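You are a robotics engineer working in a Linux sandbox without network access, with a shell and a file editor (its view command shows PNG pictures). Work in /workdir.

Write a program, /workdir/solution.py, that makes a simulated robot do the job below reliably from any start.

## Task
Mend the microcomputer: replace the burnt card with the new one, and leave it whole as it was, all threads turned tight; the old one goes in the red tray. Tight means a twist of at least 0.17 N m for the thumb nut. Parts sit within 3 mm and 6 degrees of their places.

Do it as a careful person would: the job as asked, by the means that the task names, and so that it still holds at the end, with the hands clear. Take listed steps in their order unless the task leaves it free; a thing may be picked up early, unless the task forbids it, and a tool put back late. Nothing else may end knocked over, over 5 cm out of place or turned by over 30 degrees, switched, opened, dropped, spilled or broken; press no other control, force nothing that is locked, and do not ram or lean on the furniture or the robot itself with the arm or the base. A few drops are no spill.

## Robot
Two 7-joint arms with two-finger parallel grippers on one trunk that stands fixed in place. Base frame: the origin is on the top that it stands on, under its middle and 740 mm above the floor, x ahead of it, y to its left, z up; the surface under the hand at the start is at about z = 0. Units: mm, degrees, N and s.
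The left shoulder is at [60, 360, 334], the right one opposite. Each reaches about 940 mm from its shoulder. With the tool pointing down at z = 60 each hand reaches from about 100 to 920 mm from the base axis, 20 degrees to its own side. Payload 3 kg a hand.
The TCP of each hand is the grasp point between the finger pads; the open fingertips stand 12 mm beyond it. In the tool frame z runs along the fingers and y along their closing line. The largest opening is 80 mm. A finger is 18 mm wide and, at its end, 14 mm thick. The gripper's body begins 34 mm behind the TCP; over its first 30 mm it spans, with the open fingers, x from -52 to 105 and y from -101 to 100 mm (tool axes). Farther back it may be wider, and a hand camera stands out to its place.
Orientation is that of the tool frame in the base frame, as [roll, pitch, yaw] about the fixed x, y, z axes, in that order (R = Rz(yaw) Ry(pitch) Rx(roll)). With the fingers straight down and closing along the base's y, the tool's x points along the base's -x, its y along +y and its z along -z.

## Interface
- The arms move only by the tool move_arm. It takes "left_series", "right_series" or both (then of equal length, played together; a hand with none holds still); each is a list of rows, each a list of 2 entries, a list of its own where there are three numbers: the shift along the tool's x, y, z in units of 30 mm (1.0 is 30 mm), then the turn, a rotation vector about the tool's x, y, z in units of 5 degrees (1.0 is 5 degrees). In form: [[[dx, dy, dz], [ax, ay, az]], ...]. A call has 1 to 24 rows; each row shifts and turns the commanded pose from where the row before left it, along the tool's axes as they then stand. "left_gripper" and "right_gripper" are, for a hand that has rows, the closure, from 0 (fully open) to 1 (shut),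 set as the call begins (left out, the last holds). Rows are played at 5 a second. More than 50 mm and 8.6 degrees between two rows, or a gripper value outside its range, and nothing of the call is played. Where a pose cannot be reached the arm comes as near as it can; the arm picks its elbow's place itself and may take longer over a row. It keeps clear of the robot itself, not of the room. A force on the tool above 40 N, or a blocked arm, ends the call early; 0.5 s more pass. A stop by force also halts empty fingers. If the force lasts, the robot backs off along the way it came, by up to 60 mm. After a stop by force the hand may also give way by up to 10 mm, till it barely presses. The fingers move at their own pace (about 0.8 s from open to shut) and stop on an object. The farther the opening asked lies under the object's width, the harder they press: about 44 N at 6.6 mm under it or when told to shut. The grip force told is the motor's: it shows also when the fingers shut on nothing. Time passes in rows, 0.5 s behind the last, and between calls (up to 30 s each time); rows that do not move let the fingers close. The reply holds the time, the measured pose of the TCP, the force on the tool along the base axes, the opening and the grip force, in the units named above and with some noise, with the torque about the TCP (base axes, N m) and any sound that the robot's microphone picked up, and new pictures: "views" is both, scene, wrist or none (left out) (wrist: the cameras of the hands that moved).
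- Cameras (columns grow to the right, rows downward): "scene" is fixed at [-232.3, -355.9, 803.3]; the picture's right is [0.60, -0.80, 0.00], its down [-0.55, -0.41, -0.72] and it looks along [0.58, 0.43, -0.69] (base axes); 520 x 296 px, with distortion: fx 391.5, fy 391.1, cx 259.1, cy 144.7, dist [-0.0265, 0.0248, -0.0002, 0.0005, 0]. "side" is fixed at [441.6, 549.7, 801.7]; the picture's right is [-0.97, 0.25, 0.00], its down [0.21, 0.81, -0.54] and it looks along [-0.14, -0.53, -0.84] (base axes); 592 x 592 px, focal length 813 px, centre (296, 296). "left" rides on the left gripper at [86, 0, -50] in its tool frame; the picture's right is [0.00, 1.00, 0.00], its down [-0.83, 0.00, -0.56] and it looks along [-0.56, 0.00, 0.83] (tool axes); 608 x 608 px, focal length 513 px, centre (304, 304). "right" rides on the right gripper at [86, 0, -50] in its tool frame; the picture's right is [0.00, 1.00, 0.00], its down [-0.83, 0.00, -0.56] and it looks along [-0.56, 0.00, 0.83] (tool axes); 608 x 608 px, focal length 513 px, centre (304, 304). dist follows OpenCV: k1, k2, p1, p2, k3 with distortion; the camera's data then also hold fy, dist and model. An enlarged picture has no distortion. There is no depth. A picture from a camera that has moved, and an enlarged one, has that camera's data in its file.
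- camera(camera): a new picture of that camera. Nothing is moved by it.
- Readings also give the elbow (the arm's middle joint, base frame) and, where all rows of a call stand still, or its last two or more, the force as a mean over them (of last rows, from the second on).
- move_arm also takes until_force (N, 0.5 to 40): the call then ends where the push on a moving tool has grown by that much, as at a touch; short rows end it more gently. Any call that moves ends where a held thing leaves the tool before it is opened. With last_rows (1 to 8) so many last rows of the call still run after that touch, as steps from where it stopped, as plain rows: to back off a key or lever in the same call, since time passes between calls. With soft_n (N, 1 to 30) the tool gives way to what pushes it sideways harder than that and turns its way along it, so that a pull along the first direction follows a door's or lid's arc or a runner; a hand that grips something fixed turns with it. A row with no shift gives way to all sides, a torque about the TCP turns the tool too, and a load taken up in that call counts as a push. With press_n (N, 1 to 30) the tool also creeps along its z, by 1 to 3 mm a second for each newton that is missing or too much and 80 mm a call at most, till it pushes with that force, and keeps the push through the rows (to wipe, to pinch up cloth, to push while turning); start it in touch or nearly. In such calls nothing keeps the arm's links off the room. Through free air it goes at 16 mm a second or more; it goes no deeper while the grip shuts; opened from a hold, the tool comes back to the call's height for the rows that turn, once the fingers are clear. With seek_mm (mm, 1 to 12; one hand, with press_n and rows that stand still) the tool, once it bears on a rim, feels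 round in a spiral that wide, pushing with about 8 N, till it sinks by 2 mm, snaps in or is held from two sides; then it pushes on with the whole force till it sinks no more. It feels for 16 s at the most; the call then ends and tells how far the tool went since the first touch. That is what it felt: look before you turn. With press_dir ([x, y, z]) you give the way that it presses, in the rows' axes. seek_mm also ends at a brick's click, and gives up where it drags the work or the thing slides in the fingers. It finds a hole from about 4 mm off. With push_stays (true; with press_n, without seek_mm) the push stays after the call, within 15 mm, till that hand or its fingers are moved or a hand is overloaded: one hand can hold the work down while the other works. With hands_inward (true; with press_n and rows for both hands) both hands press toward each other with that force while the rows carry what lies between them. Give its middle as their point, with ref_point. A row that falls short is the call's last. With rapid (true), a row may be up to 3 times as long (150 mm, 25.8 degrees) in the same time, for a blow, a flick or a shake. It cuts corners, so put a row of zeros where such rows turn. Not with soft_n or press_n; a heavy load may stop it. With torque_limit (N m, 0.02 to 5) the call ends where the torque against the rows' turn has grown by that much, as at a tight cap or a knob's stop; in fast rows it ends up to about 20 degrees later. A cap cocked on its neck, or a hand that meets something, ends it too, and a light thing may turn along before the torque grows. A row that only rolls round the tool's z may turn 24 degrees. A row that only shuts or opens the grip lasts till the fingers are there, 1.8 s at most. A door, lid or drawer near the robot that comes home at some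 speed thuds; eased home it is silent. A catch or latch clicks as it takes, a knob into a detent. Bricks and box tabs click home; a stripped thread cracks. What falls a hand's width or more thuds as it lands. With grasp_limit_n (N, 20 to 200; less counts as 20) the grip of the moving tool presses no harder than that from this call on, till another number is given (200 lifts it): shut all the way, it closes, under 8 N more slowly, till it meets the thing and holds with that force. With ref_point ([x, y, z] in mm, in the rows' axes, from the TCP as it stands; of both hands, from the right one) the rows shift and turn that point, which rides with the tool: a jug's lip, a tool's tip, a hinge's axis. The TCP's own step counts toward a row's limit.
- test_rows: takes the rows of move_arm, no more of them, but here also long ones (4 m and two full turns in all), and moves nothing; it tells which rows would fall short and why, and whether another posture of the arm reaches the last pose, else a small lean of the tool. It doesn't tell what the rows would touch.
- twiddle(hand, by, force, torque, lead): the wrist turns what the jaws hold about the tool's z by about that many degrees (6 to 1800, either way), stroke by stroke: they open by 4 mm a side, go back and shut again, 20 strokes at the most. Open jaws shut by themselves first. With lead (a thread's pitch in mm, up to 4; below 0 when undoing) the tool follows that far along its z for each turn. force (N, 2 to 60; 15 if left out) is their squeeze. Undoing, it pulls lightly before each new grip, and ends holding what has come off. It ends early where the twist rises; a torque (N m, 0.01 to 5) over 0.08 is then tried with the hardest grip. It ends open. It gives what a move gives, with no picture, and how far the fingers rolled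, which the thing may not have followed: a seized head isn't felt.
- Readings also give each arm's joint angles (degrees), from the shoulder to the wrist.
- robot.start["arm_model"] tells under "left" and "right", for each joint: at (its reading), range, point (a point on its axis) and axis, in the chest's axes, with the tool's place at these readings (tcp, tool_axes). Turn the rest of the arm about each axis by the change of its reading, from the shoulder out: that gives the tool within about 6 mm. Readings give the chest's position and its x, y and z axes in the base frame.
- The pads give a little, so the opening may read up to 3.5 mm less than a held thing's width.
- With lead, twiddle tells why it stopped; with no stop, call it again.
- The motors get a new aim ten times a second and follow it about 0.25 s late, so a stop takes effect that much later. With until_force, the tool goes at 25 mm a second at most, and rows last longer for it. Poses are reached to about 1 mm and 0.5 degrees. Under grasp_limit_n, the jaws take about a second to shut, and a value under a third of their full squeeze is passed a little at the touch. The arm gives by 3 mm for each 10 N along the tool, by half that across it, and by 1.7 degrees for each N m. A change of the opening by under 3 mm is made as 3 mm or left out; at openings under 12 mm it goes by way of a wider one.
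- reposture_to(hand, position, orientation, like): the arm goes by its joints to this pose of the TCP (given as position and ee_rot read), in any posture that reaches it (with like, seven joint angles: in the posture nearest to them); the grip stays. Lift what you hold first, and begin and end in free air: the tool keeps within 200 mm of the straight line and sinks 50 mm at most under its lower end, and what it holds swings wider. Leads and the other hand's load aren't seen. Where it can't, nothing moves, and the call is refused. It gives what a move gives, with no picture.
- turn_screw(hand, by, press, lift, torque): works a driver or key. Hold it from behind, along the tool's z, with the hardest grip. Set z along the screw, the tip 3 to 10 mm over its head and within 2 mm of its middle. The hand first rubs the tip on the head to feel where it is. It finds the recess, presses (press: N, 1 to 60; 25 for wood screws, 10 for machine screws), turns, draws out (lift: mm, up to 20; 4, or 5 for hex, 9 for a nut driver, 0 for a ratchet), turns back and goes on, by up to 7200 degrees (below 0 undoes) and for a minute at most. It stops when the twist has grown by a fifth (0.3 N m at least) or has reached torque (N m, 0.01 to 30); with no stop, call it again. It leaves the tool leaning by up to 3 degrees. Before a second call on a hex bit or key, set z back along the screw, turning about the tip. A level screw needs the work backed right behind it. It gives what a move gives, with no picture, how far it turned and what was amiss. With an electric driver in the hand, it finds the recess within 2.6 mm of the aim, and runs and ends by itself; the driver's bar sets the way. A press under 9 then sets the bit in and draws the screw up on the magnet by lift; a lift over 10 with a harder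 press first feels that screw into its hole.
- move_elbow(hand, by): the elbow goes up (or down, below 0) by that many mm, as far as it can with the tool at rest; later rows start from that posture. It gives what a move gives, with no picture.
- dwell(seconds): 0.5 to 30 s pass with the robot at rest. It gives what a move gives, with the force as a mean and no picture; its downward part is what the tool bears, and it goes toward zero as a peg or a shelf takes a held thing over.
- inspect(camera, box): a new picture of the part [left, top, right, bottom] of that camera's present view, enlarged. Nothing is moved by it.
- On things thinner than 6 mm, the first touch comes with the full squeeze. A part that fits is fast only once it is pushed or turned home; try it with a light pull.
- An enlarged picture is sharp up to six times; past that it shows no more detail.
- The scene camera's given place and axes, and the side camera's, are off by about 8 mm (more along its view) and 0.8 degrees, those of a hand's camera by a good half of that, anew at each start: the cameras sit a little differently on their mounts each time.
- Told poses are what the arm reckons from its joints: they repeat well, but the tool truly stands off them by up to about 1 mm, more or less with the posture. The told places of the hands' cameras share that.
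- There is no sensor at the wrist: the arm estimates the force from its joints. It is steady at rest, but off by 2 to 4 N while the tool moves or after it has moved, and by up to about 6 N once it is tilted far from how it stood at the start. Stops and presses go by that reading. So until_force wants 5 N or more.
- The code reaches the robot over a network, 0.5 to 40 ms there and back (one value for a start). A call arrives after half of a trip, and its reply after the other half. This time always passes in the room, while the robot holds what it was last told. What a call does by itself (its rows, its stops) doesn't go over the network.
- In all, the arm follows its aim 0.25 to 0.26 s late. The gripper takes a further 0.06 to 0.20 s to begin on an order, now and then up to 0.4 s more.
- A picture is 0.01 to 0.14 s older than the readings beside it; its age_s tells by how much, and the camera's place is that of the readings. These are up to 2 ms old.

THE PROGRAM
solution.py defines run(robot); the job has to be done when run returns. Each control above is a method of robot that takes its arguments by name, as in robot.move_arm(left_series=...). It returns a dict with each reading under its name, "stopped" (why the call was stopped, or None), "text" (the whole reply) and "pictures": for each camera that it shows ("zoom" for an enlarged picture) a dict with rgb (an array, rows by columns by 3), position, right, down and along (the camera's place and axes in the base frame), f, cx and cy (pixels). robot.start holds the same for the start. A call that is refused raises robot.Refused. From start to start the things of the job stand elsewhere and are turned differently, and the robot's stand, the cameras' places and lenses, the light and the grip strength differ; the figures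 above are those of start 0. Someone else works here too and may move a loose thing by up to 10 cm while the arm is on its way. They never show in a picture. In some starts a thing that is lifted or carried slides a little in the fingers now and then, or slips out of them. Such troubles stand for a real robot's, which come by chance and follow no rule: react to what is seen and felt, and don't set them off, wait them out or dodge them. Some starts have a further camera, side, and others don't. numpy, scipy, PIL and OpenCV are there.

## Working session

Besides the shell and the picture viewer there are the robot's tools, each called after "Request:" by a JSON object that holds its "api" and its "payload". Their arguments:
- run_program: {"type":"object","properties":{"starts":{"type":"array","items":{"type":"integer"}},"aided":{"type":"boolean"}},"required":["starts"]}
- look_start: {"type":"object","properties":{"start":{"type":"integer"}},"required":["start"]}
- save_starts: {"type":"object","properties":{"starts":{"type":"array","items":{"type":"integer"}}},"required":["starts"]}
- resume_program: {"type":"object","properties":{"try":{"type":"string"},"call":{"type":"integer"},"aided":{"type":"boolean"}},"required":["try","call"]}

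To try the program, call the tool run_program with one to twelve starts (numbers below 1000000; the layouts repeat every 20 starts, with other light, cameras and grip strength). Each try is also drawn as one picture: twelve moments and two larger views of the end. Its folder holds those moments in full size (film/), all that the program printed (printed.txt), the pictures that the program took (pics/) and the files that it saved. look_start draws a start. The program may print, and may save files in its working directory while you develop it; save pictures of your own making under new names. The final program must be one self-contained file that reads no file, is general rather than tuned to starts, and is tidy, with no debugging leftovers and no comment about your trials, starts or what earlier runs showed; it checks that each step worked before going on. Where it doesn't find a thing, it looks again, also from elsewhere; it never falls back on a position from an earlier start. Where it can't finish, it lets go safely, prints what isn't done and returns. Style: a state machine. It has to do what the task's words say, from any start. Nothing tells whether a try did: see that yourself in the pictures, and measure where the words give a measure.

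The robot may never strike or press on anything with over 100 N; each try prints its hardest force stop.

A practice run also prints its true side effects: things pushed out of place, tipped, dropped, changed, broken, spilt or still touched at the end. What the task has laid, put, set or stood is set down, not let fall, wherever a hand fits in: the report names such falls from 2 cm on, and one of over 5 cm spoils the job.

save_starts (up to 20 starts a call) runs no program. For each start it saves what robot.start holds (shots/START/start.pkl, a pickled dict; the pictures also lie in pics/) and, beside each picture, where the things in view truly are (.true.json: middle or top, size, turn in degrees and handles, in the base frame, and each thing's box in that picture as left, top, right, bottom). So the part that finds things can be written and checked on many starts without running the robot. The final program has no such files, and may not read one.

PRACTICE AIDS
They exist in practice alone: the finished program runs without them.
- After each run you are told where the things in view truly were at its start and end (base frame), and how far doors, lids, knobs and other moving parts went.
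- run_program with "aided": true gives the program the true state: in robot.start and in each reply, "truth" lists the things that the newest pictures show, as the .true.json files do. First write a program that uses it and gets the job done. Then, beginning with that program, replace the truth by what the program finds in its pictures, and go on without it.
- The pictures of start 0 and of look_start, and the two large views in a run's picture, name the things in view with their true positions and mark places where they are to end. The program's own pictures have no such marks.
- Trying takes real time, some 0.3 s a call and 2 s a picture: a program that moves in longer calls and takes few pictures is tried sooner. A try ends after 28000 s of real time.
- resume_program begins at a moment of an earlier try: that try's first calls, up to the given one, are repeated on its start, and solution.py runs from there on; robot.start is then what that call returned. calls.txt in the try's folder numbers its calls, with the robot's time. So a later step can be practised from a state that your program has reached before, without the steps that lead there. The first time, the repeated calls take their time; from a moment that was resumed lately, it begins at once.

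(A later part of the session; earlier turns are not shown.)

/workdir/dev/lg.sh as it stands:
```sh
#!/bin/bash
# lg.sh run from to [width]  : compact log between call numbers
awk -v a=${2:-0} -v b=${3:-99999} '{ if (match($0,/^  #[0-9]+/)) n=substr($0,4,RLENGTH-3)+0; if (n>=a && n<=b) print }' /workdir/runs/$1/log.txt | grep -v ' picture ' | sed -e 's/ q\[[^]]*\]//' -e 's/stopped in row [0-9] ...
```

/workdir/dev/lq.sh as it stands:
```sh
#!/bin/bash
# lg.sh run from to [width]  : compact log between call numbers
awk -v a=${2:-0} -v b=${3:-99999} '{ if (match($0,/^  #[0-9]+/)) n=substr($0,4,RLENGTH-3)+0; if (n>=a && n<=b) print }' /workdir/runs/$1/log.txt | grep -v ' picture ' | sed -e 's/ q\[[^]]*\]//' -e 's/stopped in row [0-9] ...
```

Request:
{"api": "run_program", "payload": {"starts": [100,101,102,103,104,105,106,107,108,109,110,111]}}

```text
start 100: the program ran to its end; ended at 844 s after 427 calls; force stops 0; side effects: none; picture: runs/023_start100/film.png
truly, at the start (base frame, mm): cage lid middle [280.0, -10.0, 115.0], turned -90.0 degrees; processor card middle [280.0, 32.0, 66.0], turned -90.0 degrees; new card middle [276.0, 155.0, 41.0], turned -83.0 degrees; program card middle [280.0, -24.0, 66.0], turned -90.0 degrees; serial card middle [280.0, -52.0, 66.0], turned -90.0 degrees; thumb nut middle [280.0, 62.0, 114.0], turned -90.0 degrees; thumb nut middle [280.0, -82.0, 114.0], turned -90.0 degrees; burnt card middle [280.0, 4.0, 66.0], turned -90.0 degrees; red tray top [261.0, -205.0, 4.0], turned 100.0 degrees; leaflet middle [511.0, 106.0, 133.0], turned -103.0 degrees; leaflet middle [640.0, -520.0, 133.0], turned -90.0 degrees; white rig board middle [423.0, -360.0, 11.0], turned -88.0 degrees; red rig board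 middle [333.0, -360.0, 11.0], turned -93.0 degrees; card stand middle [276.0, 155.0, 22.0], turned -83.0 degrees; card cage middle [280.0, -10.0, 58.0], turned -90.0 degrees; rig base middle [355.0, -520.0, 48.0], turned -90.0 degrees
truly, at the end (base frame, mm): cage lid middle [279.0, -9.0, 115.0], turned -92.0 degrees; processor card middle [280.0, 33.0, 66.0], turned -92.0 degrees; new card middle [279.0, 5.0, 66.0], turned -92.0 degrees; program card middle [278.0, -23.0, 66.0], turned -92.0 degrees; serial card middle [278.0, -51.0, 66.0], turned -92.0 degrees; thumb nut middle [281.0, 63.0, 114.0], turned -122.0 degrees; thumb nut middle [277.0, -81.0, 114.0], turned -8.0 degrees; burnt card middle [266.0, -214.0, 7.0], turned -58.0 degrees; red tray top [261.0, -205.0, 4.0], turned 100.0 degrees; black cartridge middle [270.0, -976.0, 9.0], turned -84.0 degrees; pink chip case middle [267.0, -1054.0, 10.0], turned -95.0 degrees; white kit box left side middle [159.0, -1132.0, 2.0], turned to 0.0 degrees (shut 90.0, open 0.0); white kit box left front ear middle [61.0, -1132.0, 2.0], turned to -0.0 degrees (shut 90.0, open 0.0)
truly, parts that move: white kit box left side turns from 90 (shut) to 0 (open) degrees: 0 at the start, 0 to 0 on the way, 0 at the end; white kit box left front ear turns from 90 (shut) to 0 (open) degrees: -0 at the start, -0 to -0 on the way, -0 at the end
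The microcomputer is mended.

start 101: the program ran to its end; ended at 414 s after 215 calls; force stops 0; side effects: none; picture: runs/023_start101/film.png
truly, at the start (base frame, mm): cage lid middle [180.0, 40.0, 115.0], turned -90.0 degrees; processor card middle [180.0, 82.0, 66.0], turned -90.0 degrees; new card middle [89.0, 186.0, 41.0], turned -96.0 degrees; program card middle [180.0, 26.0, 66.0], turned -90.0 degrees; serial card middle [180.0, -2.0, 66.0], turned -90.0 degrees; thumb nut middle [180.0, 112.0, 114.0], turned -90.0 degrees; thumb nut middle [180.0, -32.0, 114.0], turned -90.0 degrees; burnt card middle [180.0, 54.0, 66.0], turned -90.0 degrees; red tray top [114.0, -157.0, 4.0], turned 69.0 degrees; leaflet middle [444.0, 163.0, 133.0], turned -86.0 degrees; white rig board middle [323.0, -310.0, 11.0], turned -88.0 degrees; leaflet middle [540.0, -470.0, 133.0], turned -90.0 degrees; red rig board middle [233.0, -310.0, 11.0], turned -93.0 degrees
truly, at the end (base frame, mm): cage lid middle [436.0, 517.0, 13.0], turned -90.0 degrees; processor card middle [180.0, 81.0, 66.0], turned -90.0 degrees; new card middle [89.0, 186.0, 41.0], turned -96.0 degrees; program card middle [180.0, 25.0, 66.0], turned -90.0 degrees; serial card middle [180.0, -3.0, 66.0], turned -90.0 degrees; thumb nut middle [245.0, 197.0, 9.0], turned -66.0 degrees; thumb nut middle [275.0, -92.0, 9.0], turned -43.0 degrees; burnt card middle [118.0, -174.0, 7.0], turned -83.0 degrees; red tray top [114.0, -157.0, 4.0], turned 69.0 degrees; black cartridge middle [170.0, -926.0, 9.0], turned -84.0 degrees; pink chip case middle [167.0, -1004.0, 10.0], turned -95.0 degrees; white kit box left back ear middle [153.0, -1082.0, 2.0], turned to 0.0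 degrees (shut 90.0, open 0.0); white kit box left side middle [58.0, -1082.0, 2.0], turned to 0.0 degrees (shut 90.0, open 0.0); teal t-shirt middle [205.0, 740.0, 24.0], its own corners (two of the hem, then the upper outer ends) [[221.0, 731.0, 28.0], [13.0, 774.0, 2.0], [135.0, 842.0, 1.0], [216.0, 838.0, 69.0]], the middle of its top edge [137.0, 893.0, 24.0], 21% lying open; white kit box left lid wing middle [247.0, -1092.0, 2.0], turned to 0.0 degrees (shut 90.0, open 0.0); white kit box left front ear middle [-40.0, -1082.0, 2.0], turned to -0.0 degrees (shut 90.0, open 0.0)
truly, parts that move: white kit box left back ear turns from 90 (shut) to 0 (open) degrees: 0 at the start, 0 to 0 on the way, 0 at the end; white kit box left side turns from 90 (shut) to 0 (open) degrees: 0 at the start, 0 to 0 on the way, 0 at the end; white kit box left lid wing turns from 90 (shut) to 0 (open) degrees: 0 at the start, 0 to 0 on the way, 0 at the end; white kit box left front ear turns from 90 (shut) to 0 (open) degrees: -0 at the start, -0 to -0 on the way, -0 at the end
put the new card in its slot: there is no way to take the new card
put the new card in its slot: there is no way to take the new card
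Not done: put the new card in its slot; press the new card home; put the lid on; set the right nut on its stud; tighten the right nut; set the left nut on its stud; tighten the left nut; take the hands away

start 102: the program ran to its end; ended at 840 s after 420 calls; force stops 0; side effects: none; picture: runs/023_start102/film.png
truly, at the start (base frame, mm): cage lid middle [280.0, 90.0, 115.0], turned -90.0 degrees; processor card middle [280.0, 132.0, 66.0], turned -90.0 degrees; new card middle [241.0, 236.0, 41.0], turned -92.0 degrees; program card middle [280.0, 76.0, 66.0], turned -90.0 degrees; serial card middle [280.0, 48.0, 66.0], turned -90.0 degrees; thumb nut middle [280.0, 162.0, 114.0], turned -90.0 degrees; thumb nut middle [280.0, 18.0, 114.0], turned -90.0 degrees; burnt card middle [280.0, 104.0, 66.0], turned -90.0 degrees; red tray top [213.0, -75.0, 4.0], turned 79.0 degrees; leaflet middle [616.0, 37.0, 133.0], turned -100.0 degrees; white rig board middle [423.0, -260.0, 11.0], turned -88.0 degrees; card stand middle [241.0, 237.0, 22.0], turned -92.0 degrees; card cage middle [280.0, 90.0, 58.0], turned -90.0 degrees; red rig board middle [333.0, -260.0, 11.0], turned -93.0 degrees; nylon spacer middle [261.0, -207.0, 8.0], turned -90.0 degrees; red tray middle [213.0, -75.0, 13.0], turned -101.0 degrees
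truly, at the end (base frame, mm): cage lid middle [280.0, 91.0, 115.0], turned -91.0 degrees; processor card middle [281.0, 133.0, 66.0], turned -91.0 degrees; new card middle [280.0, 105.0, 66.0], turned -91.0 degrees; program card middle [280.0, 77.0, 66.0], turned -91.0 degrees; serial card middle [279.0, 49.0, 66.0], turned -91.0 degrees; thumb nut middle [281.0, 163.0, 114.0], turned 131.0 degrees; thumb nut middle [279.0, 19.0, 114.0], turned -84.0 degrees; burnt card middle [217.0, -59.0, 9.0], turned 77.0 degrees; red tray top [213.0, -75.0, 4.0], turned 79.0 degrees; white kit box left side middle [159.0, -1032.0, 2.0], turned to 0.0 degrees (shut 90.0, open 0.0); white kit box left front ear middle [61.0, -1032.0, 2.0], turned to -0.0 degrees (shut 90.0, open 0.0); pink chip case middle [267.0, -954.0, 10.0], turned -95.0 degrees; black cartridge middle [270.0, -876.0, 9.0], turned -84.0 degrees; white kit box left back ear middle [254.0, -1032.0, 2.0], turned to 0.0 degrees (shut 90.0, open 0.0); white kit box middle [159.0, -1140.0, 2.0], turned -90.0 degrees; white kit box front wall middle [63.0, -1140.0, 2.0], turned to -0.0 degrees (shut 90.0, open 0.0)
truly, parts that move: white kit box left side turns from 90 (shut) to 0 (open) degrees: 0 at the start, 0 to 0 on the way, 0 at the end; white kit box left front ear turns from 90 (shut) to 0 (open) degrees: -0 at the start, -0 to -0 on the way, -0 at the end; white kit box left back ear turns from 90 (shut) to 0 (open) degrees: 0 at the start, 0 to 0 on the way, 0 at the end; white kit box front wall turns from 90 (shut) to 0 (open) degrees: -0 at the start, -0 to -0 on the way, -0 at the end
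The microcomputer is mended.

start 103: the program ran to its end; ended at 822 s after 426 calls; force stops 0; side effects: none; picture: runs/023_start103/film.png
truly, at the start (base frame, mm): cage lid middle [230.0, -10.0, 115.0], turned -90.0 degrees; processor card middle [230.0, 32.0, 66.0], turned -90.0 degrees; new card middle [178.0, 128.0, 41.0], turned -95.0 degrees; program card middle [230.0, -24.0, 66.0], turned -90.0 degrees; serial card middle [230.0, -52.0, 66.0], turned -90.0 degrees; thumb nut middle [230.0, 62.0, 114.0], turned -90.0 degrees; thumb nut middle [230.0, -82.0, 114.0], turned -90.0 degrees; burnt card middle [230.0, 4.0, 66.0], turned -90.0 degrees; red tray top [195.0, -215.0, 4.0], turned 98.0 degrees; leaflet middle [570.0, 14.0, 133.0], turned -84.0 degrees; leaflet middle [590.0, -520.0, 133.0], turned -90.0 degrees; white rig board middle [373.0, -360.0, 11.0], turned -88.0 degrees; red rig board middle [283.0, -360.0, 11.0], turned -93.0 degrees; rig base middle [305.0, -520.0, 48.0], turned -90.0 degrees; card cage middle [230.0, -10.0, 58.0], turned -90.0 degrees
truly, at the end (base frame, mm): cage lid middle [229.0, -13.0, 115.0], turned -90.0 degrees; processor card middle [228.0, 29.0, 66.0], turned -90.0 degrees; new card middle [228.0, 1.0, 66.0], turned -90.0 degrees; program card middle [228.0, -27.0, 66.0], turned -90.0 degrees; serial card middle [229.0, -55.0, 66.0], turned -90.0 degrees; thumb nut middle [228.0, 60.0, 114.0], turned 124.0 degrees; thumb nut middle [229.0, -84.0, 114.0], turned 150.0 degrees; burnt card middle [201.0, -226.0, 7.0], turned -62.0 degrees; red tray top [195.0, -215.0, 4.0], turned 98.0 degrees; black cartridge middle [220.0, -976.0, 9.0], turned -84.0 degrees; pink chip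 case middle [217.0, -1054.0, 10.0], turned -95.0 degrees; white kit box left side middle [109.0, -1132.0, 2.0], turned to 0.0 degrees (shut 90.0, open 0.0); white kit box left back ear middle [204.0, -1132.0, 2.0], turned to 0.0 degrees (shut 90.0, open 0.0)
truly, parts that move: white kit box left side turns from 90 (shut) to 0 (open) degrees: 0 at the start, 0 to 0 on the way, 0 at the end; white kit box left back ear turns from 90 (shut) to 0 (open) degrees: 0 at the start, 0 to 0 on the way, 0 at the end
The microcomputer is mended.

start 104: the program ran to its end; ended at 786 s after 417 calls; force stops 0; side effects: none; picture: runs/023_start104/film.png
truly, at the start (base frame, mm): cage lid middle [280.0, -10.0, 115.0], turned -90.0 degrees; processor card middle [280.0, 32.0, 66.0], turned -90.0 degrees; new card middle [180.0, 170.0, 41.0], turned -76.0 degrees; program card middle [280.0, -24.0, 66.0], turned -90.0 degrees; serial card middle [280.0, -52.0, 66.0], turned -90.0 degrees; thumb nut middle [280.0, 62.0, 114.0], turned -90.0 degrees; thumb nut middle [280.0, -82.0, 114.0], turned -90.0 degrees; burnt card middle [280.0, 4.0, 66.0], turned -90.0 degrees; red tray top [230.0, -189.0, 4.0], turned 70.0 degrees; leaflet middle [525.0, 114.0, 133.0], turned -106.0 degrees; leaflet middle [640.0, -520.0, 133.0], turned -90.0 degrees; white rig board middle [423.0, -360.0, 11.0], turned -88.0 degrees
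truly, at the end (base frame, mm): cage lid middle [279.0, -10.0, 115.0], turned -91.0 degrees; processor card middle [279.0, 32.0, 66.0], turned -91.0 degrees; new card middle [279.0, 4.0, 66.0], turned -91.0 degrees; program card middle [279.0, -24.0, 66.0], turned -91.0 degrees; serial card middle [278.0, -52.0, 66.0], turned -91.0 degrees; thumb nut middle [280.0, 62.0, 114.0], turned 138.0 degrees; thumb nut middle [278.0, -82.0, 114.0], turned 10.0 degrees; burnt card middle [236.0, -201.0, 7.0], turned -59.0 degrees; red tray top [230.0, -189.0, 4.0], turned 70.0 degrees; black cartridge middle [270.0, -976.0, 9.0], turned -84.0 degrees; pink chip case middle [267.0, -1054.0, 10.0], turned -95.0 degrees; white kit box left side middle [159.0, -1132.0, 2.0], turned to 0.0 degrees (shut 90.0, open 0.0); white kit box left front ear middle [61.0, -1132.0, 2.0], turned to -0.0 degrees (shut 90.0, open 0.0)
truly, parts that move: white kit box left side turns from 90 (shut) to 0 (open) degrees: 0 at the start, 0 to 0 on the way, 0 at the end; white kit box left front ear turns from 90 (shut) to 0 (open) degrees: -0 at the start, -0 to -0 on the way, -0 at the end
The microcomputer is mended.

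start 105: the program ran to its end; ended at 365 s after 199 calls; force stops 0; side effects: none; picture: runs/023_start105/film.png
truly, at the start (base frame, mm): cage lid middle [230.0, -10.0, 115.0], turned -90.0 degrees; processor card middle [230.0, 32.0, 66.0], turned -90.0 degrees; new card middle [195.0, 158.0, 41.0], turned -74.0 degrees; serial card middle [230.0, -52.0, 66.0], turned -90.0 degrees; thumb nut middle [230.0, 62.0, 114.0], turned -90.0 degrees; thumb nut middle [230.0, -82.0, 114.0], turned -90.0 degrees; burnt card middle [230.0, 4.0, 66.0], turned -90.0 degrees; red tray top [259.0, -207.0, 4.0], turned 124.0 degrees; leaflet middle [544.0, 1.0, 133.0], turned -86.0 degrees; leaflet middle [590.0, -520.0, 133.0], turned -90.0 degrees; white rig board middle [373.0, -360.0, 11.0], turned -88.0 degrees; red rig board middle [283.0, -360.0, 11.0], turned -93.0 degrees; red tray middle [259.0, -207.0, 13.0], turned -56.0 degrees
truly, at the end (base frame, mm): cage lid middle [518.0, 476.0, 13.0], turned -45.0 degrees; processor card middle [229.0, 32.0, 66.0], turned -90.0 degrees; new card middle [195.0, 158.0, 41.0], turned -74.0 degrees; program card middle [229.0, -24.0, 66.0], turned -90.0 degrees; serial card middle [230.0, -52.0, 66.0], turned -90.0 degrees; thumb nut middle [308.0, 132.0, 9.0], turned -69.0 degrees; thumb nut middle [355.0, -124.0, 9.0], turned -28.0 degrees; burnt card middle [229.0, 4.0, 66.0], turned -90.0 degrees; red tray top [259.0, -207.0, 4.0], turned 124.0 degrees; black cartridge middle [220.0, -976.0, 9.0], turned -84.0 degrees; pink chip case middle [217.0, -1054.0, 10.0], turned -95.0 degrees; white kit box left side middle [109.0, -1132.0, 2.0], turned to 0.0 degrees (shut 90.0, open 0.0);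 white kit box left back ear middle [204.0, -1132.0, 2.0], turned to 0.0 degrees (shut 90.0, open 0.0)
truly, parts that move: white kit box left side turns from 90 (shut) to 0 (open) degrees: 0 at the start, 0 to 0 on the way, 0 at the end; white kit box left front ear turns from 90 (shut) to 0 (open) degrees: -0 at the start, -0 to -0 on the way, -0 at the end; white kit box left back ear turns from 90 (shut) to 0 (open) degrees: 0 at the start, 0 to 0 on the way, 0 at the end
put the lid aside: something was in the way of the lid
put the lid aside: something was in the way of the lid
Not done: put the lid aside; pull the burnt card; lay the burnt card in the tray; put the new card in its slot; press the new card home; put the lid on; set the right nut on its stud; tighten the right nut; set the left nut on its stud; tighten the left nut; take the hands away

start 106: the program ran to its end; ended at 722 s after 411 calls; force stops 0; side effects: none; picture: runs/023_start106/film.png
truly, at the start (base frame, mm): cage lid middle [280.0, -10.0, 115.0], turned -90.0 degrees; processor card middle [280.0, 32.0, 66.0], turned -90.0 degrees; new card middle [157.0, 144.0, 41.0], turned -77.0 degrees; program card middle [280.0, -24.0, 66.0], turned -90.0 degrees; serial card middle [280.0, -52.0, 66.0], turned -90.0 degrees; thumb nut middle [280.0, 62.0, 114.0], turned -90.0 degrees; thumb nut middle [280.0, -82.0, 114.0], turned -90.0 degrees; burnt card middle [280.0, 4.0, 66.0], turned -90.0 degrees; red tray top [324.0, -213.0, 4.0], turned 91.0 degrees; leaflet middle [640.0, -520.0, 133.0], turned -90.0 degrees; white rig board middle [423.0, -360.0, 11.0], turned -88.0 degrees; leaflet middle [602.0, -51.0, 133.0], turned -102.0 degrees; red rig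 board middle [333.0, -360.0, 11.0], turned -93.0 degrees; rig base middle [355.0, -520.0, 48.0], turned -90.0 degrees; red tray middle [324.0, -213.0, 13.0], turned -89.0 degrees; nylon spacer middle [261.0, -393.0, 8.0], turned -90.0 degrees
truly, at the end (base frame, mm): cage lid middle [278.0, -13.0, 115.0], turned -89.0 degrees; processor card middle [277.0, 29.0, 66.0], turned -89.0 degrees; new card middle [278.0, 1.0, 66.0], turned -89.0 degrees; program card middle [278.0, -27.0, 66.0], turned -89.0 degrees; serial card middle [279.0, -55.0, 66.0], turned -89.0 degrees; thumb nut middle [277.0, 59.0, 114.0], turned 143.0 degrees; thumb nut middle [279.0, -85.0, 114.0], turned -76.0 degrees; burnt card middle [317.0, -224.0, 7.0], turned -118.0 degrees; red tray top [324.0, -213.0, 4.0], turned 91.0 degrees; black cartridge middle [270.0, -976.0, 9.0], turned -84.0 degrees; pink chip case middle [267.0, -1054.0, 10.0], turned -95.0 degrees; white kit box left side middle [158.0, -1132.0, 2.0], turned to 0.0 degrees (shut 90.0, open 0.0); white kit box left front ear middle [60.0, -1132.0, 2.0], turned to -0.0 degrees (shut 90.0, open 0.0)
truly, parts that move: white kit box left side turns from 90 (shut) to 0 (open) degrees: 0 at the start, 0 to 0 on the way, 0 at the end; white kit box left front ear turns from 90 (shut) to 0 (open) degrees: -0 at the start, -0 to -0 on the way, -0 at the end
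The microcomputer is mended.

start 107: the program ran to its end; ended at 846 s after 464 calls; force stops 0; side effects: none; picture: runs/023_start107/film.png
truly, at the start (base frame, mm): cage lid middle [280.0, 90.0, 115.0], turned -90.0 degrees; processor card middle [280.0, 132.0, 66.0], turned -90.0 degrees; new card middle [156.0, 141.0, 41.0], turned -102.0 degrees; program card middle [280.0, 76.0, 66.0], turned -90.0 degrees; serial card middle [280.0, 48.0, 66.0], turned -90.0 degrees; thumb nut middle [280.0, 162.0, 114.0], turned -90.0 degrees; thumb nut middle [280.0, 18.0, 114.0], turned -90.0 degrees; burnt card middle [280.0, 104.0, 66.0], turned -90.0 degrees; red tray top [249.0, -94.0, 4.0], turned 98.0 degrees; leaflet middle [637.0, 73.0, 133.0], turned -92.0 degrees; white rig board middle [423.0, -260.0, 11.0], turned -88.0 degrees; leaflet middle [640.0, -420.0, 133.0], turned -90.0 degrees
truly, at the end (base frame, mm): cage lid middle [420.0, 308.0, 13.0], turned -75.0 degrees; processor card middle [281.0, 132.0, 66.0], turned -90.0 degrees; new card middle [156.0, 141.0, 41.0], turned -102.0 degrees; program card middle [281.0, 76.0, 66.0], turned -90.0 degrees; serial card middle [281.0, 48.0, 66.0], turned -90.0 degrees; thumb nut middle [325.0, 245.0, 9.0], turned -71.0 degrees; thumb nut middle [436.0, 164.0, 9.0], turned -111.0 degrees; burnt card middle [271.0, 327.0, 5.0], turned -164.0 degrees; red tray top [249.0, -94.0, 4.0], turned 98.0 degrees; white kit box left side middle [159.0, -1032.0, 2.0], turned to 0.0 degrees (shut 90.0, open 0.0); white kit box left front ear middle [61.0, -1032.0, 2.0], turned to -0.0 degrees (shut 90.0, open 0.0); pink chip case middle [267.0, -954.0, 10.0], turned -95.0 degrees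; black cartridge middle [270.0, -876.0, 9.0], turned -84.0 degrees; white kit box left back ear middle [254.0, -1032.0, 2.0], turned to 0.0 degrees (shut 90.0, open 0.0); white kit box front wall middle [63.0, -1140.0, 2.0], turned to -0.0 degrees (shut 90.0, open 0.0); white kit box middle [159.0, -1140.0, 2.0], turned -90.0 degrees
truly, parts that move: white kit box left side turns from 90 (shut) to 0 (open) degrees: 0 at the start, 0 to 0 on the way, 0 at the end; white kit box left front ear turns from 90 (shut) to 0 (open) degrees: -0 at the start, -0 to -0 on the way, -0 at the end; white kit box left back ear turns from 90 (shut) to 0 (open) degrees: 0 at the start, 0 to 0 on the way, 0 at the end; white kit box front wall turns from 90 (shut) to 0 (open) degrees: -0 at the start, -0 to -0 on the way, -0 at the end
lay the burnt card in the tray: the tray cannot be reached in this grip
lay the burnt card in the tray: the tray cannot be reached in this grip
lay the burnt card in the tray: the burnt card slipped out of the fingers
Not done: lay the burnt card in the tray; put the new card in its slot; press the new card home; put the lid on; set the right nut on its stud; tighten the right nut; set the left nut on its stud; tighten the left nut; take the hands away

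start 108: the program ran to its end; ended at 785 s after 421 calls; force stops 0; side effects: none; picture: runs/023_start108/film.png
truly, at the start (base frame, mm): cage lid middle [230.0, -60.0, 115.0], turned -90.0 degrees; processor card middle [230.0, -18.0, 66.0], turned -90.0 degrees; new card middle [139.0, 103.0, 41.0], turned -106.0 degrees; program card middle [230.0, -74.0, 66.0], turned -90.0 degrees; serial card middle [230.0, -102.0, 66.0], turned -90.0 degrees; thumb nut middle [230.0, 12.0, 114.0], turned -90.0 degrees; thumb nut middle [230.0, -132.0, 114.0], turned -90.0 degrees; burnt card middle [230.0, -46.0, 66.0], turned -90.0 degrees; red tray top [206.0, -231.0, 4.0], turned 80.0 degrees; leaflet middle [494.0, -38.0, 133.0], turned -104.0 degrees; leaflet middle [590.0, -570.0, 133.0], turned -90.0 degrees; white rig board middle [373.0, -410.0, 11.0], turned -88.0 degrees; red rig board middle [283.0, -410.0, 11.0], turned -93.0 degrees; rig base middle [305.0, -570.0, 48.0], turned -90.0 degrees; nylon spacer middle [211.0, -357.0, 8.0], turned -90.0 degrees; nylon spacer middle [207.0, -400.0, 8.0], turned -90.0 degrees
truly, at the end (base frame, mm): cage lid middle [226.0, -61.0, 115.0], turned -91.0 degrees; processor card middle [227.0, -18.0, 66.0], turned -91.0 degrees; new card middle [227.0, -46.0, 66.0], turned -91.0 degrees; program card middle [226.0, -74.0, 66.0], turned -91.0 degrees; serial card middle [226.0, -102.0, 66.0], turned -91.0 degrees; thumb nut middle [228.0, 12.0, 114.0], turned 123.0 degrees; thumb nut middle [225.0, -132.0, 114.0], turned 168.0 degrees; burnt card middle [209.0, -244.0, 9.0], turned -88.0 degrees; red tray top [206.0, -231.0, 4.0], turned 80.0 degrees; black cartridge middle [220.0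, -1026.0, 9.0], turned -84.0 degrees; pink chip case middle [217.0, -1104.0, 10.0], turned -95.0 degrees
The microcomputer is mended.

start 109: the program ran to its end; ended at 790 s after 428 calls; force stops 0; side effects: none; picture: runs/023_start109/film.png
truly, at the start (base frame, mm): cage lid middle [180.0, 40.0, 115.0], turned -90.0 degrees; processor card middle [180.0, 82.0, 66.0], turned -90.0 degrees; new card middle [198.0, 197.0, 41.0], turned -109.0 degrees; program card middle [180.0, 26.0, 66.0], turned -90.0 degrees; serial card middle [180.0, -2.0, 66.0], turned -90.0 degrees; thumb nut middle [180.0, 112.0, 114.0], turned -90.0 degrees; thumb nut middle [180.0, -32.0, 114.0], turned -90.0 degrees; burnt card middle [180.0, 54.0, 66.0], turned -90.0 degrees; red tray top [161.0, -127.0, 4.0], turned 100.0 degrees; leaflet middle [426.0, 8.0, 133.0], turned -94.0 degrees; leaflet middle [540.0, -470.0, 133.0], turned -90.0 degrees
truly, at the end (base frame, mm): cage lid middle [180.0, 39.0, 115.0], turned -91.0 degrees; processor card middle [180.0, 81.0, 66.0], turned -91.0 degrees; new card middle [180.0, 53.0, 66.0], turned -91.0 degrees; program card middle [180.0, 25.0, 66.0], turned -91.0 degrees; serial card middle [179.0, -3.0, 66.0], turned -91.0 degrees; thumb nut middle [181.0, 112.0, 114.0], turned -156.0 degrees; thumb nut middle [179.0, -32.0, 114.0], turned 142.0 degrees; burnt card middle [169.0, -143.0, 7.0], turned -71.0 degrees; red tray top [161.0, -127.0, 4.0], turned 100.0 degrees; black cartridge middle [170.0, -926.0, 9.0], turned -84.0 degrees; pink chip case middle [167.0, -1004.0, 10.0], turned -95.0 degrees; white kit box left back ear middle [153.0, -1082.0, 2.0], turned to 0.0 degrees (shut 90.0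, open 0.0); white kit box left side middle [58.0, -1082.0, 2.0], turned to 0.0 degrees (shut 90.0, open 0.0); teal t-shirt middle [205.0, 740.0, 24.0], its own corners (two of the hem, then the upper outer ends) [[221.0, 731.0, 28.0], [13.0, 774.0, 2.0], [135.0, 842.0, 1.0], [216.0, 838.0, 69.0]], the middle of its top edge [137.0, 893.0, 24.0], 21% lying open; white kit box left lid wing middle [247.0, -1092.0, 2.0], turned to 0.0 degrees (shut 90.0, open 0.0); white kit box left front ear middle [-40.0, -1082.0, 2.0], turned to -0.0 degrees (shut 90.0, open 0.0)
truly, parts that move: white kit box left back ear turns from 90 (shut) to 0 (open) degrees: 0 at the start, 0 to 0 on the way, 0 at the end; white kit box left side turns from 90 (shut) to 0 (open) degrees: 0 at the start, 0 to 0 on the way, 0 at the end; white kit box left lid wing turns from 90 (shut) to 0 (open) degrees: 0 at the start, 0 to 0 on the way, 0 at the end; white kit box left front ear turns from 90 (shut) to 0 (open) degrees: -0 at the start, -0 to -0 on the way, -0 at the end
put the new card in its slot: the new card does not go into its slot
The microcomputer is mended.

start 110: the program ran to its end; ended at 831 s after 451 calls; force stops 0; side effects: none; picture: runs/023_start110/film.png
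truly, at the start (base frame, mm): cage lid middle [280.0, 90.0, 115.0], turned -90.0 degrees; processor card middle [280.0, 132.0, 66.0], turned -90.0 degrees; new card middle [144.0, 150.0, 41.0], turned -61.0 degrees; program card middle [280.0, 76.0, 66.0], turned -90.0 degrees; serial card middle [280.0, 48.0, 66.0], turned -90.0 degrees; thumb nut middle [280.0, 162.0, 114.0], turned -90.0 degrees; thumb nut middle [280.0, 18.0, 114.0], turned -90.0 degrees; burnt card middle [280.0, 104.0, 66.0], turned -90.0 degrees; red tray top [174.0, -77.0, 4.0], turned 93.0 degrees; leaflet middle [527.0, 119.0, 133.0], turned -86.0 degrees; white rig board middle [423.0, -260.0, 11.0], turned -88.0 degrees; card cage middle [280.0, 90.0, 58.0], turned -90.0 degrees
truly, at the end (base frame, mm): cage lid middle [278.0, 89.0, 115.0], turned -90.0 degrees; processor card middle [278.0, 132.0, 66.0], turned -91.0 degrees; new card middle [278.0, 104.0, 66.0], turned -91.0 degrees; program card middle [277.0, 76.0, 66.0], turned -91.0 degrees; serial card middle [277.0, 48.0, 66.0], turned -91.0 degrees; thumb nut middle [278.0, 162.0, 114.0], turned 101.0 degrees; thumb nut middle [277.0, 18.0, 114.0], turned 143.0 degrees; burnt card middle [176.0, -95.0, 7.0], turned -86.0 degrees; red tray top [174.0, -77.0, 4.0], turned 93.0 degrees; white kit box left side middle [159.0, -1032.0, 2.0], turned to 0.0 degrees (shut 90.0, open 0.0); white kit box left front ear middle [61.0, -1032.0, 2.0], turned to -0.0 degrees (shut 90.0, open 0.0); pink chip case middle [267.0, -954.0, 10.0], turned -95.0 degrees; black cartridge middle [270.0, -876.0, 9.0], turned -84.0 degrees; white kit box left back ear middle [254.0, -1032.0, 2.0], turned to 0.0 degrees (shut 90.0, open 0.0);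 white kit box front wall middle [63.0, -1140.0, 2.0], turned to -0.0 degrees (shut 90.0, open 0.0); white kit box middle [159.0, -1140.0, 2.0], turned -90.0 degrees
truly, parts that move: white kit box left side turns from 90 (shut) to 0 (open) degrees: 0 at the start, 0 to 0 on the way, 0 at the end; white kit box left front ear turns from 90 (shut) to 0 (open) degrees: -0 at the start, -0 to -0 on the way, -0 at the end; white kit box left back ear turns from 90 (shut) to 0 (open) degrees: 0 at the start, 0 to 0 on the way, 0 at the end; white kit box front wall turns from 90 (shut) to 0 (open) degrees: -0 at the start, -0 to -0 on the way, -0 at the end
press the new card home: the new card has not snapped in
The microcomputer is mended.

start 111: the program ran to its end; ended at 783 s after 431 calls; force stops 0; side effects: none; picture: runs/023_start111/film.png
truly, at the start (base frame, mm): cage lid middle [280.0, -10.0, 115.0], turned -90.0 degrees; processor card middle [280.0, 32.0, 66.0], turned -90.0 degrees; new card middle [309.0, 138.0, 41.0], turned -113.0 degrees; program card middle [280.0, -24.0, 66.0], turned -90.0 degrees; serial card middle [280.0, -52.0, 66.0], turned -90.0 degrees; thumb nut middle [280.0, 62.0, 114.0], turned -90.0 degrees; thumb nut middle [280.0, -82.0, 114.0], turned -90.0 degrees; burnt card middle [280.0, 4.0, 66.0], turned -90.0 degrees; red tray top [306.0, -196.0, 4.0], turned 97.0 degrees; leaflet middle [640.0, -520.0, 133.0], turned -90.0 degrees; white rig board middle [423.0, -360.0, 11.0], turned -88.0 degrees; red rig board middle [333.0, -360.0, 11.0], turned -93.0 degrees; leaflet middle [549.0, -6.0, 133.0], turned -102.0 degrees; rig base middle [355.0, -520.0, 48.0], turned -90.0 degrees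; nylon spacer middle [261.0, -393.0, 8.0], turned -90.0 degrees; nylon spacer middle [257.0, -350.0, 8.0], turned -90.0 degrees
truly, at the end (base frame, mm): cage lid middle [278.0, -11.0, 115.0], turned -93.0 degrees; processor card middle [280.0, 31.0, 66.0], turned -92.0 degrees; new card middle [279.0, 3.0, 66.0], turned -92.0 degrees; program card middle [278.0, -25.0, 66.0], turned -92.0 degrees; serial card middle [277.0, -53.0, 66.0], turned -92.0 degrees; thumb nut middle [281.0, 61.0, 114.0], turned 128.0 degrees; thumb nut middle [276.0, -83.0, 114.0], turned 3.0 degrees; burnt card middle [298.0, -207.0, 7.0], turned -121.0 degrees; red tray top [306.0, -196.0, 4.0], turned 97.0 degrees; black cartridge middle [270.0, -976.0, 9.0], turned -84.0 degrees; pink chip case middle [267.0, -1054.0, 10.0], turned -95.0 degrees; white kit box left side middle [158.0, -1132.0, 2.0], turned to 0.0 degrees (shut 90.0, open 0.0); white kit box left front ear middle [60.0, -1132.0, 2.0], turned to -0.0 degrees (shut 90.0, open 0.0)
truly, parts that move: white kit box left side turns from 90 (shut) to 0 (open) degrees: 0 at the start, 0 to 0 on the way, 0 at the end; white kit box left front ear turns from 90 (shut) to 0 (open) degrees: -0 at the start, -0 to -0 on the way, -0 at the end
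survey the bench: the lid is not seen clearly
The microcomputer is mended.
```

```bash
cd /workdir/dev; ./lq.sh 023_start101 183 200 200; echo ======; ./lq.sh 023_start105 134 160 200
```

```text
#183 t340.5 L travel<scrap p[114.4 -150.3 110.4] y-81.4 F[0.0, 1.5, 0.5] T0.14 w35.1 
#184 t341.2 L go<descend<travel p[112.5 -149.4 108.0] y-81.4 F[-0.8, 1.3, 1.0] T0.21 w35.1 
AT red tray [ 114.9 -157.1    4. ] yaw -21.7 tilt 0.0
#186 t343.2 L feel<lower<scrap p[113.5 -149.7 72.7] y-81.5 F[-0.3, 1.9, 1.7] T0.24 w35.1 
#187 t346.4 L feel<lower<scrap p[113.7 -149.8 62.6] y-81.4 F[0.1, 3.2, 2.7] T0.2 w35.1 TOUCH
AT burnt card [ 117.1 -170.4   30.8] yaw 8.6 tilt 39.6
#188 t347.4 L open<release<scrap p[113.7 -149.9 62.5] y-81.4 F[-0.5, 2.0, 2.4] T0.11 w50.0 
#189 t348.5 L go<release<scrap p[112.3 -138.2 106.0] y-81.4 F[-0.7, 2.3, 2.9] T0.17 w50.0 
STATE lay the burnt card in the tray call 189
#190 t349.5 L go<rise<travel p[111.3 -138.1 150.1] y-81.4 F[-0.5, 2.4, 0.4] T0.03 w50.0 
#191 t351.2 L travel<views_of<locate p[123.9 -118.6 196.0] y-120.2 F[-0.8, 2.1, 1.5] T0.15 w79.9 
routes [1164.  220.  213.  261. 1215. 1409. 1446. 1299.  280.  218.  218.  564. 1181. 1466. 1478. 1300.  390.]
#193 t356.6 L travel<views_of<locate p[190.6 -186.8 168.0] y-20.1 F[-0.6, 2.1, 1.7] T0.27 w79.9 
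examine burnt card [ 102.69 -155.16   51.58] 1.39 [114.10 -138.98 9.53 | -85.96 -0.50 7.11]
AT burnt card [ 118.4 -173.6    7.1] yaw 7.1 tilt 86.0
STATE put the new card in its slot call 194
#195 t362.9 L travel<withdraw<use p[180.5 39.7 358.8] y-90.1 F[0.2, 1.4, 2.2] T0.2 w79.9 
#196 t365.4 L swing<stand_by<withdraw p[440.6 361.1 400.0] y-0.1 F[-0.2, 2.3, 1.2] T0.16 w79.9 
#197 t368.7 L swing<stand_by<withdraw p[111.6 948.3 399.6] y84.7 F[0.4, 1.6, 1.1] T0.14 w79.9 
#198 t371.8 R swing<use<insert p[439.9 -359.5 399.6] y0.2 F[0.4, -0.9, 0.8] T-0.2 w36.2 
#199 t374.6 R swing<use<insert p[180.1 39.6 359.9] y89.8 F[0.3, -1.6, 1.5] T-0.04 w36.2 
#200 t376.0 R travel<views_of<locate p[182.1 37.2 247.4] y120.2 F[-1.5, -0.2, 2.8] T-0.04 w79.7 
======
#134 t240.3 R roll_to<undo p[228.9 62.6 129.0] y253.4 F[-3.8, -2.2, 1.5] T0.04 w23.2 
AT left nut [229.   62.  119.7] yaw 0.3 tilt 0.0
#135 t242.0 R feel<undo p[228.7 62.8 133.6] y253.0 F[0.2, -1.3, -1.4] T-0.03 w23.2 
#136 t243.3 R feel<lift<undo p[229.1 62.6 143.7] y253.0 F[-1.6, -2.0, -1.9] T0.23 w23.2 
STATE put the left nut aside call 136
spot [308 132 0 | 0 0 -165]
#137 t244.3 R go<rise<travel p[228.9 62.7 149.9] y253.0 F[-0.1, -0.2, -2.6] T-0.03 w23.2 
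#138 t246.4 R travel<touch_bench<put_down p[308.2 131.1 47.8] y195.1 F[-1.2, -0.6, -1.3] T0.12 w23.2 
#139 t247.9 R feel<lower<touch_bench p[307.4 133.0 27.7] y195.2 F[-0.2, -1.5, -0.2] T0.17 w23.2 
#140 t250.9 R feel<lower<touch_bench p[308.0 132.4 17.4] y195.2 F[-1.7, -0.4, -0.8] T0.13 w23.2 TOUCH
AT left nut [307.4 132.2   8.1] yaw -74.8 tilt 0.0
#141 t251.8 R open<release<put_down p[308.0 132.4 17.3] y195.2 F[-1.8, -0.3, -1.1] T0.12 w36.0 
#142 t252.9 R go<release<put_down p[307.8 131.5 61.9] y195.1 F[-0.2, -0.5, -0.9] T0.14 w36.0 
AT left nut [308.  132.8   8.7] yaw -74.8 tilt 0.0
STATE put the left nut aside call 143
grip right 1.4 tight 0 [308.03 132.79 18.21 | 180 0 15]
STATE put the lid aside call 143
grip left 0.3 tight 0 [229.38 -10 120 | 180 0 90.28]
grip left 0.3 tight 0 [229.38 -10 120 | 180 0 90.28]
#144 t254.3 R go<rise<travel p[307.6 131.6 150.8] y195.2 F[-1.0, -0.7, -1.9] T0.17 w36.0 
#145 t257.4 R travel<withdraw<use p[229.4 -10.1 359.4] y89.6 F[-1.0, -1.9, -2.0] T0.05 w36.0 
#146 t259.4 R swing<stand_by<withdraw p[440.0 -360.4 399.6] y0.0 F[-2.2, 0.2, -1.6] T0.21 w36.0 
#147 t262.5 R swing<stand_by<withdraw p[111.2 -947.9 399.6] y-84.8 F[-1.1, -0.5, -2.9] T0.19 w36.0 
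#148 t266.4 L swing<use<take p[439.5 360.5 399.8] y0.2 F[-1.1, 0.3, 0.9] T0.1 w35.7 
#149 t268.9 L swing<use<take p[228.9 -10.3 360.3] y-89.7 F[1.0, 0.8, 0.4] T0.0 w35.7 
#150 t270.6 L travel<take<park p[229.2 -9.7 164.4] y-89.6 F[0.8, -0.5, 0.9] T0.04 w35.7 
AT lid [229.2  -9.6 115.6] yaw 0.1 tilt 0.0
#152 t271.7 L go<grasp<take p[229.1 -9.8 154.9] y-90.1 F[0.4, 0.5, 0.5] T0.3 w35.7 
#153 t273.4 L feel<grasp<take p[229.1 -9.9 126.3] y-89.6 F[-0.1, -0.2, 0.9] T0.32 w35.7 
#154 t274.9 L feel<grasp<take p[229.1 -9.2 120.8] y-90.1 F[-0.3, 0.7, 0.4] T0.06 w35.7 
#155 t276.0 L shut<grasp<take p[229.4 -9.1 120.8] y-89.9 F[1.2, 0.3, 0.3] T0.12 w13.9 
#156 t277.9 L feel<lift<take p[229.3 -9.4 136.1] y-90.1 F[-0.8, 0.8, -0.2] T-0.03 w13.6 
spot [436 340 0 | 0 0 -90]
#157 t279.0 L go<rise<travel p[228.4 -9.0 150.0] y-90.1 F[0.2, 0.1, -1.8] T-0.09 w13.6 
#158 t283.3 L travel<touch_bench<put_down p[435.9 341.2 49.1] y-89.7 F[-0.1, 1.1, -0.3] T0.04 w13.3 
#159 t284.9 L feel<lower<touch_bench p[435.9 339.7 32.9] y-90.0 F[0.0, -0.4, 1.8] T0.13 w13.3 TOUCH
TROUBLE put the lid aside something was in the way of the lid
#160 t286.9 L feel<lift<back_off p[435.6 339.8 49.1] y-90.0 F[-0.1, 0.3, -0.9] T-0.08 w13.3 
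STATE put the lid aside call 160
spot [532 500 0 | 0 0 -45]
```

```bash
cd /workdir/dev; grep -E "grip (left|right)|spot|hold \[|TROUBLE|STATE|examine|lay|TRUE red|AT red" ../runs/023_start107/log.txt | sed -n 1,70p | cut -c1-150
```

```text
STATE survey the bench call 0
    AT red tray [249.4 -91.    4. ] yaw 9.5 tilt 0.0
STATE undo the right nut call 20
STATE put the right nut aside call 68
    spot [436.00 164.00 0.00 | 0.00 0.00 -30.00]
STATE put the right nut aside call 76
    grip left 0.7 tight 0 [434.91 165.24 18.54 | 180.00 0.00 150.00]
STATE undo the left nut call 76
STATE put the left nut aside call 139
    spot [324.00 244.00 0.00 | 0.00 0.00 -135.00]
STATE put the left nut aside call 148
    grip right 1.9 tight 0 [326.87 245.48 18.02 | 180.00 0.00 45.00]
STATE put the lid aside call 148
    grip left 0.1 tight 0 [280.60 89.34 120.00 | 180.00 0.00 90.13]
    grip left 0.1 tight 0 [280.60 89.34 120.00 | 180.00 0.00 90.13]
    spot [420.00 308.00 0.00 | 0.00 0.00 -75.00]
STATE put the lid aside call 168
    grip left 2.4 tight 0 [420.51 307.80 17.97 | -180.00 0.00 105.00]
STATE pull the burnt card call 168
    examine red tray [249.43 -90.96  24.  ] 1.93 [249.34 -92.77 0.00 | 0.00 0.00 7.93]
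    AT red tray [249.3 -92.8   4. ] yaw 7.9 tilt 0.0
    lays [inf inf inf]
    hold [0.64 0.42 2.56 | 180.00 -0.55 90.32] lean -0.0 share 0.73
STATE lay the burnt card in the tray call 186
    lay None
    spot [308.00 340.00 0.00 | 0.00 0.00 15.00]
TROUBLE lay the burnt card in the tray the tray cannot be reached in this grip
STATE lay the burnt card in the tray call 193
    examine burnt card [303.39 326.35  39.99] 1.34 [315.30 343.41 4.57 | 90.18 -0.44 106.16]
    grip left 17.5 tight 0 [313.77 342.89 17.09 | 179.53 -20.18 -163.68]
    hold [-5.97 -0.24 12.36 | -109.59 1.24 89.30] lean -70.4 share 0.74
    lay None
    spot [308.00 340.00 0.00 | 0.00 0.00 15.00]
TROUBLE lay the burnt card in the tray the tray cannot be reached in this grip
STATE lay the burnt card in the tray call 214
    examine burnt card [305.5  326.66   3.66] 1.35 [309.20 340.84 4.07 | 90.50 -0.26 105.57]
    grip left 18.3 tight 0 [305.99 339.90 17.25 | 179.71 -25.50 -164.31]
    hold [-8.95 -0.30 10.76 | -115.11 0.92 89.79] lean -64.9 share 0.74
    lay None
    spot [308.00 340.00 0.00 | 0.00 0.00 15.00]
TROUBLE lay the burnt card in the tray the tray cannot be reached in this grip
STATE lay the burnt card in the tray call 238
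    examine burnt card [307.36 327.29   3.76] 1.36 [312.11 341.65 4.10 | 90.41 -0.15 104.60]
    grip left 18.1 tight 0 [308.85 340.78 17.18 | 179.83 -25.41 -165.32]
    hold [-8.65 -0.34 10.51 | -114.39 1.36 89.48] lean -65.6 share 0.75
    lay None
    spot [308.00 340.00 0.00 | 0.00 0.00 15.00]
TROUBLE lay the burnt card in the tray the tray cannot be reached in this grip
STATE lay the burnt card in the tray call 264
    examine burnt card [308.07 327.06   3.72] 1.34 [312.33 341.37 4.25 | 90.30 -0.40 104.97]
    grip left 18.1 tight 0 [309.07 340.43 17.34 | 179.56 -25.30 -164.85]
    hold [-8.32 -0.22 10.64 | -114.89 1.43 89.42] lean -65.1 share 0.75
    lay None
    spot [308.00 340.00 0.00 | 0.00 0.00 15.00]
TROUBLE lay the burnt card in the tray the tray cannot be reached in this grip
STATE lay the burnt card in the tray call 287
    examine burnt card [306.25 326.78   3.67] 1.37 [310.95 340.92 4.37 | 90.38 -0.14 104.96]
    grip left 17.5 tight 0 [308.57 340.26 17.17 | 179.85 -25.38 -164.97]
    hold [-8.41 -0.45 10.88 | -114.53 0.87 89.53] lean -65.5 share 0.74
    lay None
    spot [308.00 340.00 0.00 | 0.00 0.00 15.00]
TROUBLE lay the burnt card in the tray the tray cannot be reached in this grip
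STATE lay the burnt card in the tray call 313
    examine burnt card [306.32 326.5    3.52] 1.35 [310.69 341.03 4.24 | 90.41 -0.24 105.10]
    grip left 17.9 tight 0 [307.45 340.11 17.24 | 179.74 -25.41 -164.79]
    hold [-8.69 -0.13 10.66 | -114.63 1.01 89.38] lean -65.4 share 0.74
    lay None
    spot [308.00 340.00 0.00 | 0.00 0.00 15.00]
TROUBLE lay the burnt card in the tray the tray cannot be reached in this grip
STATE lay the burnt card in the tray call 338
```

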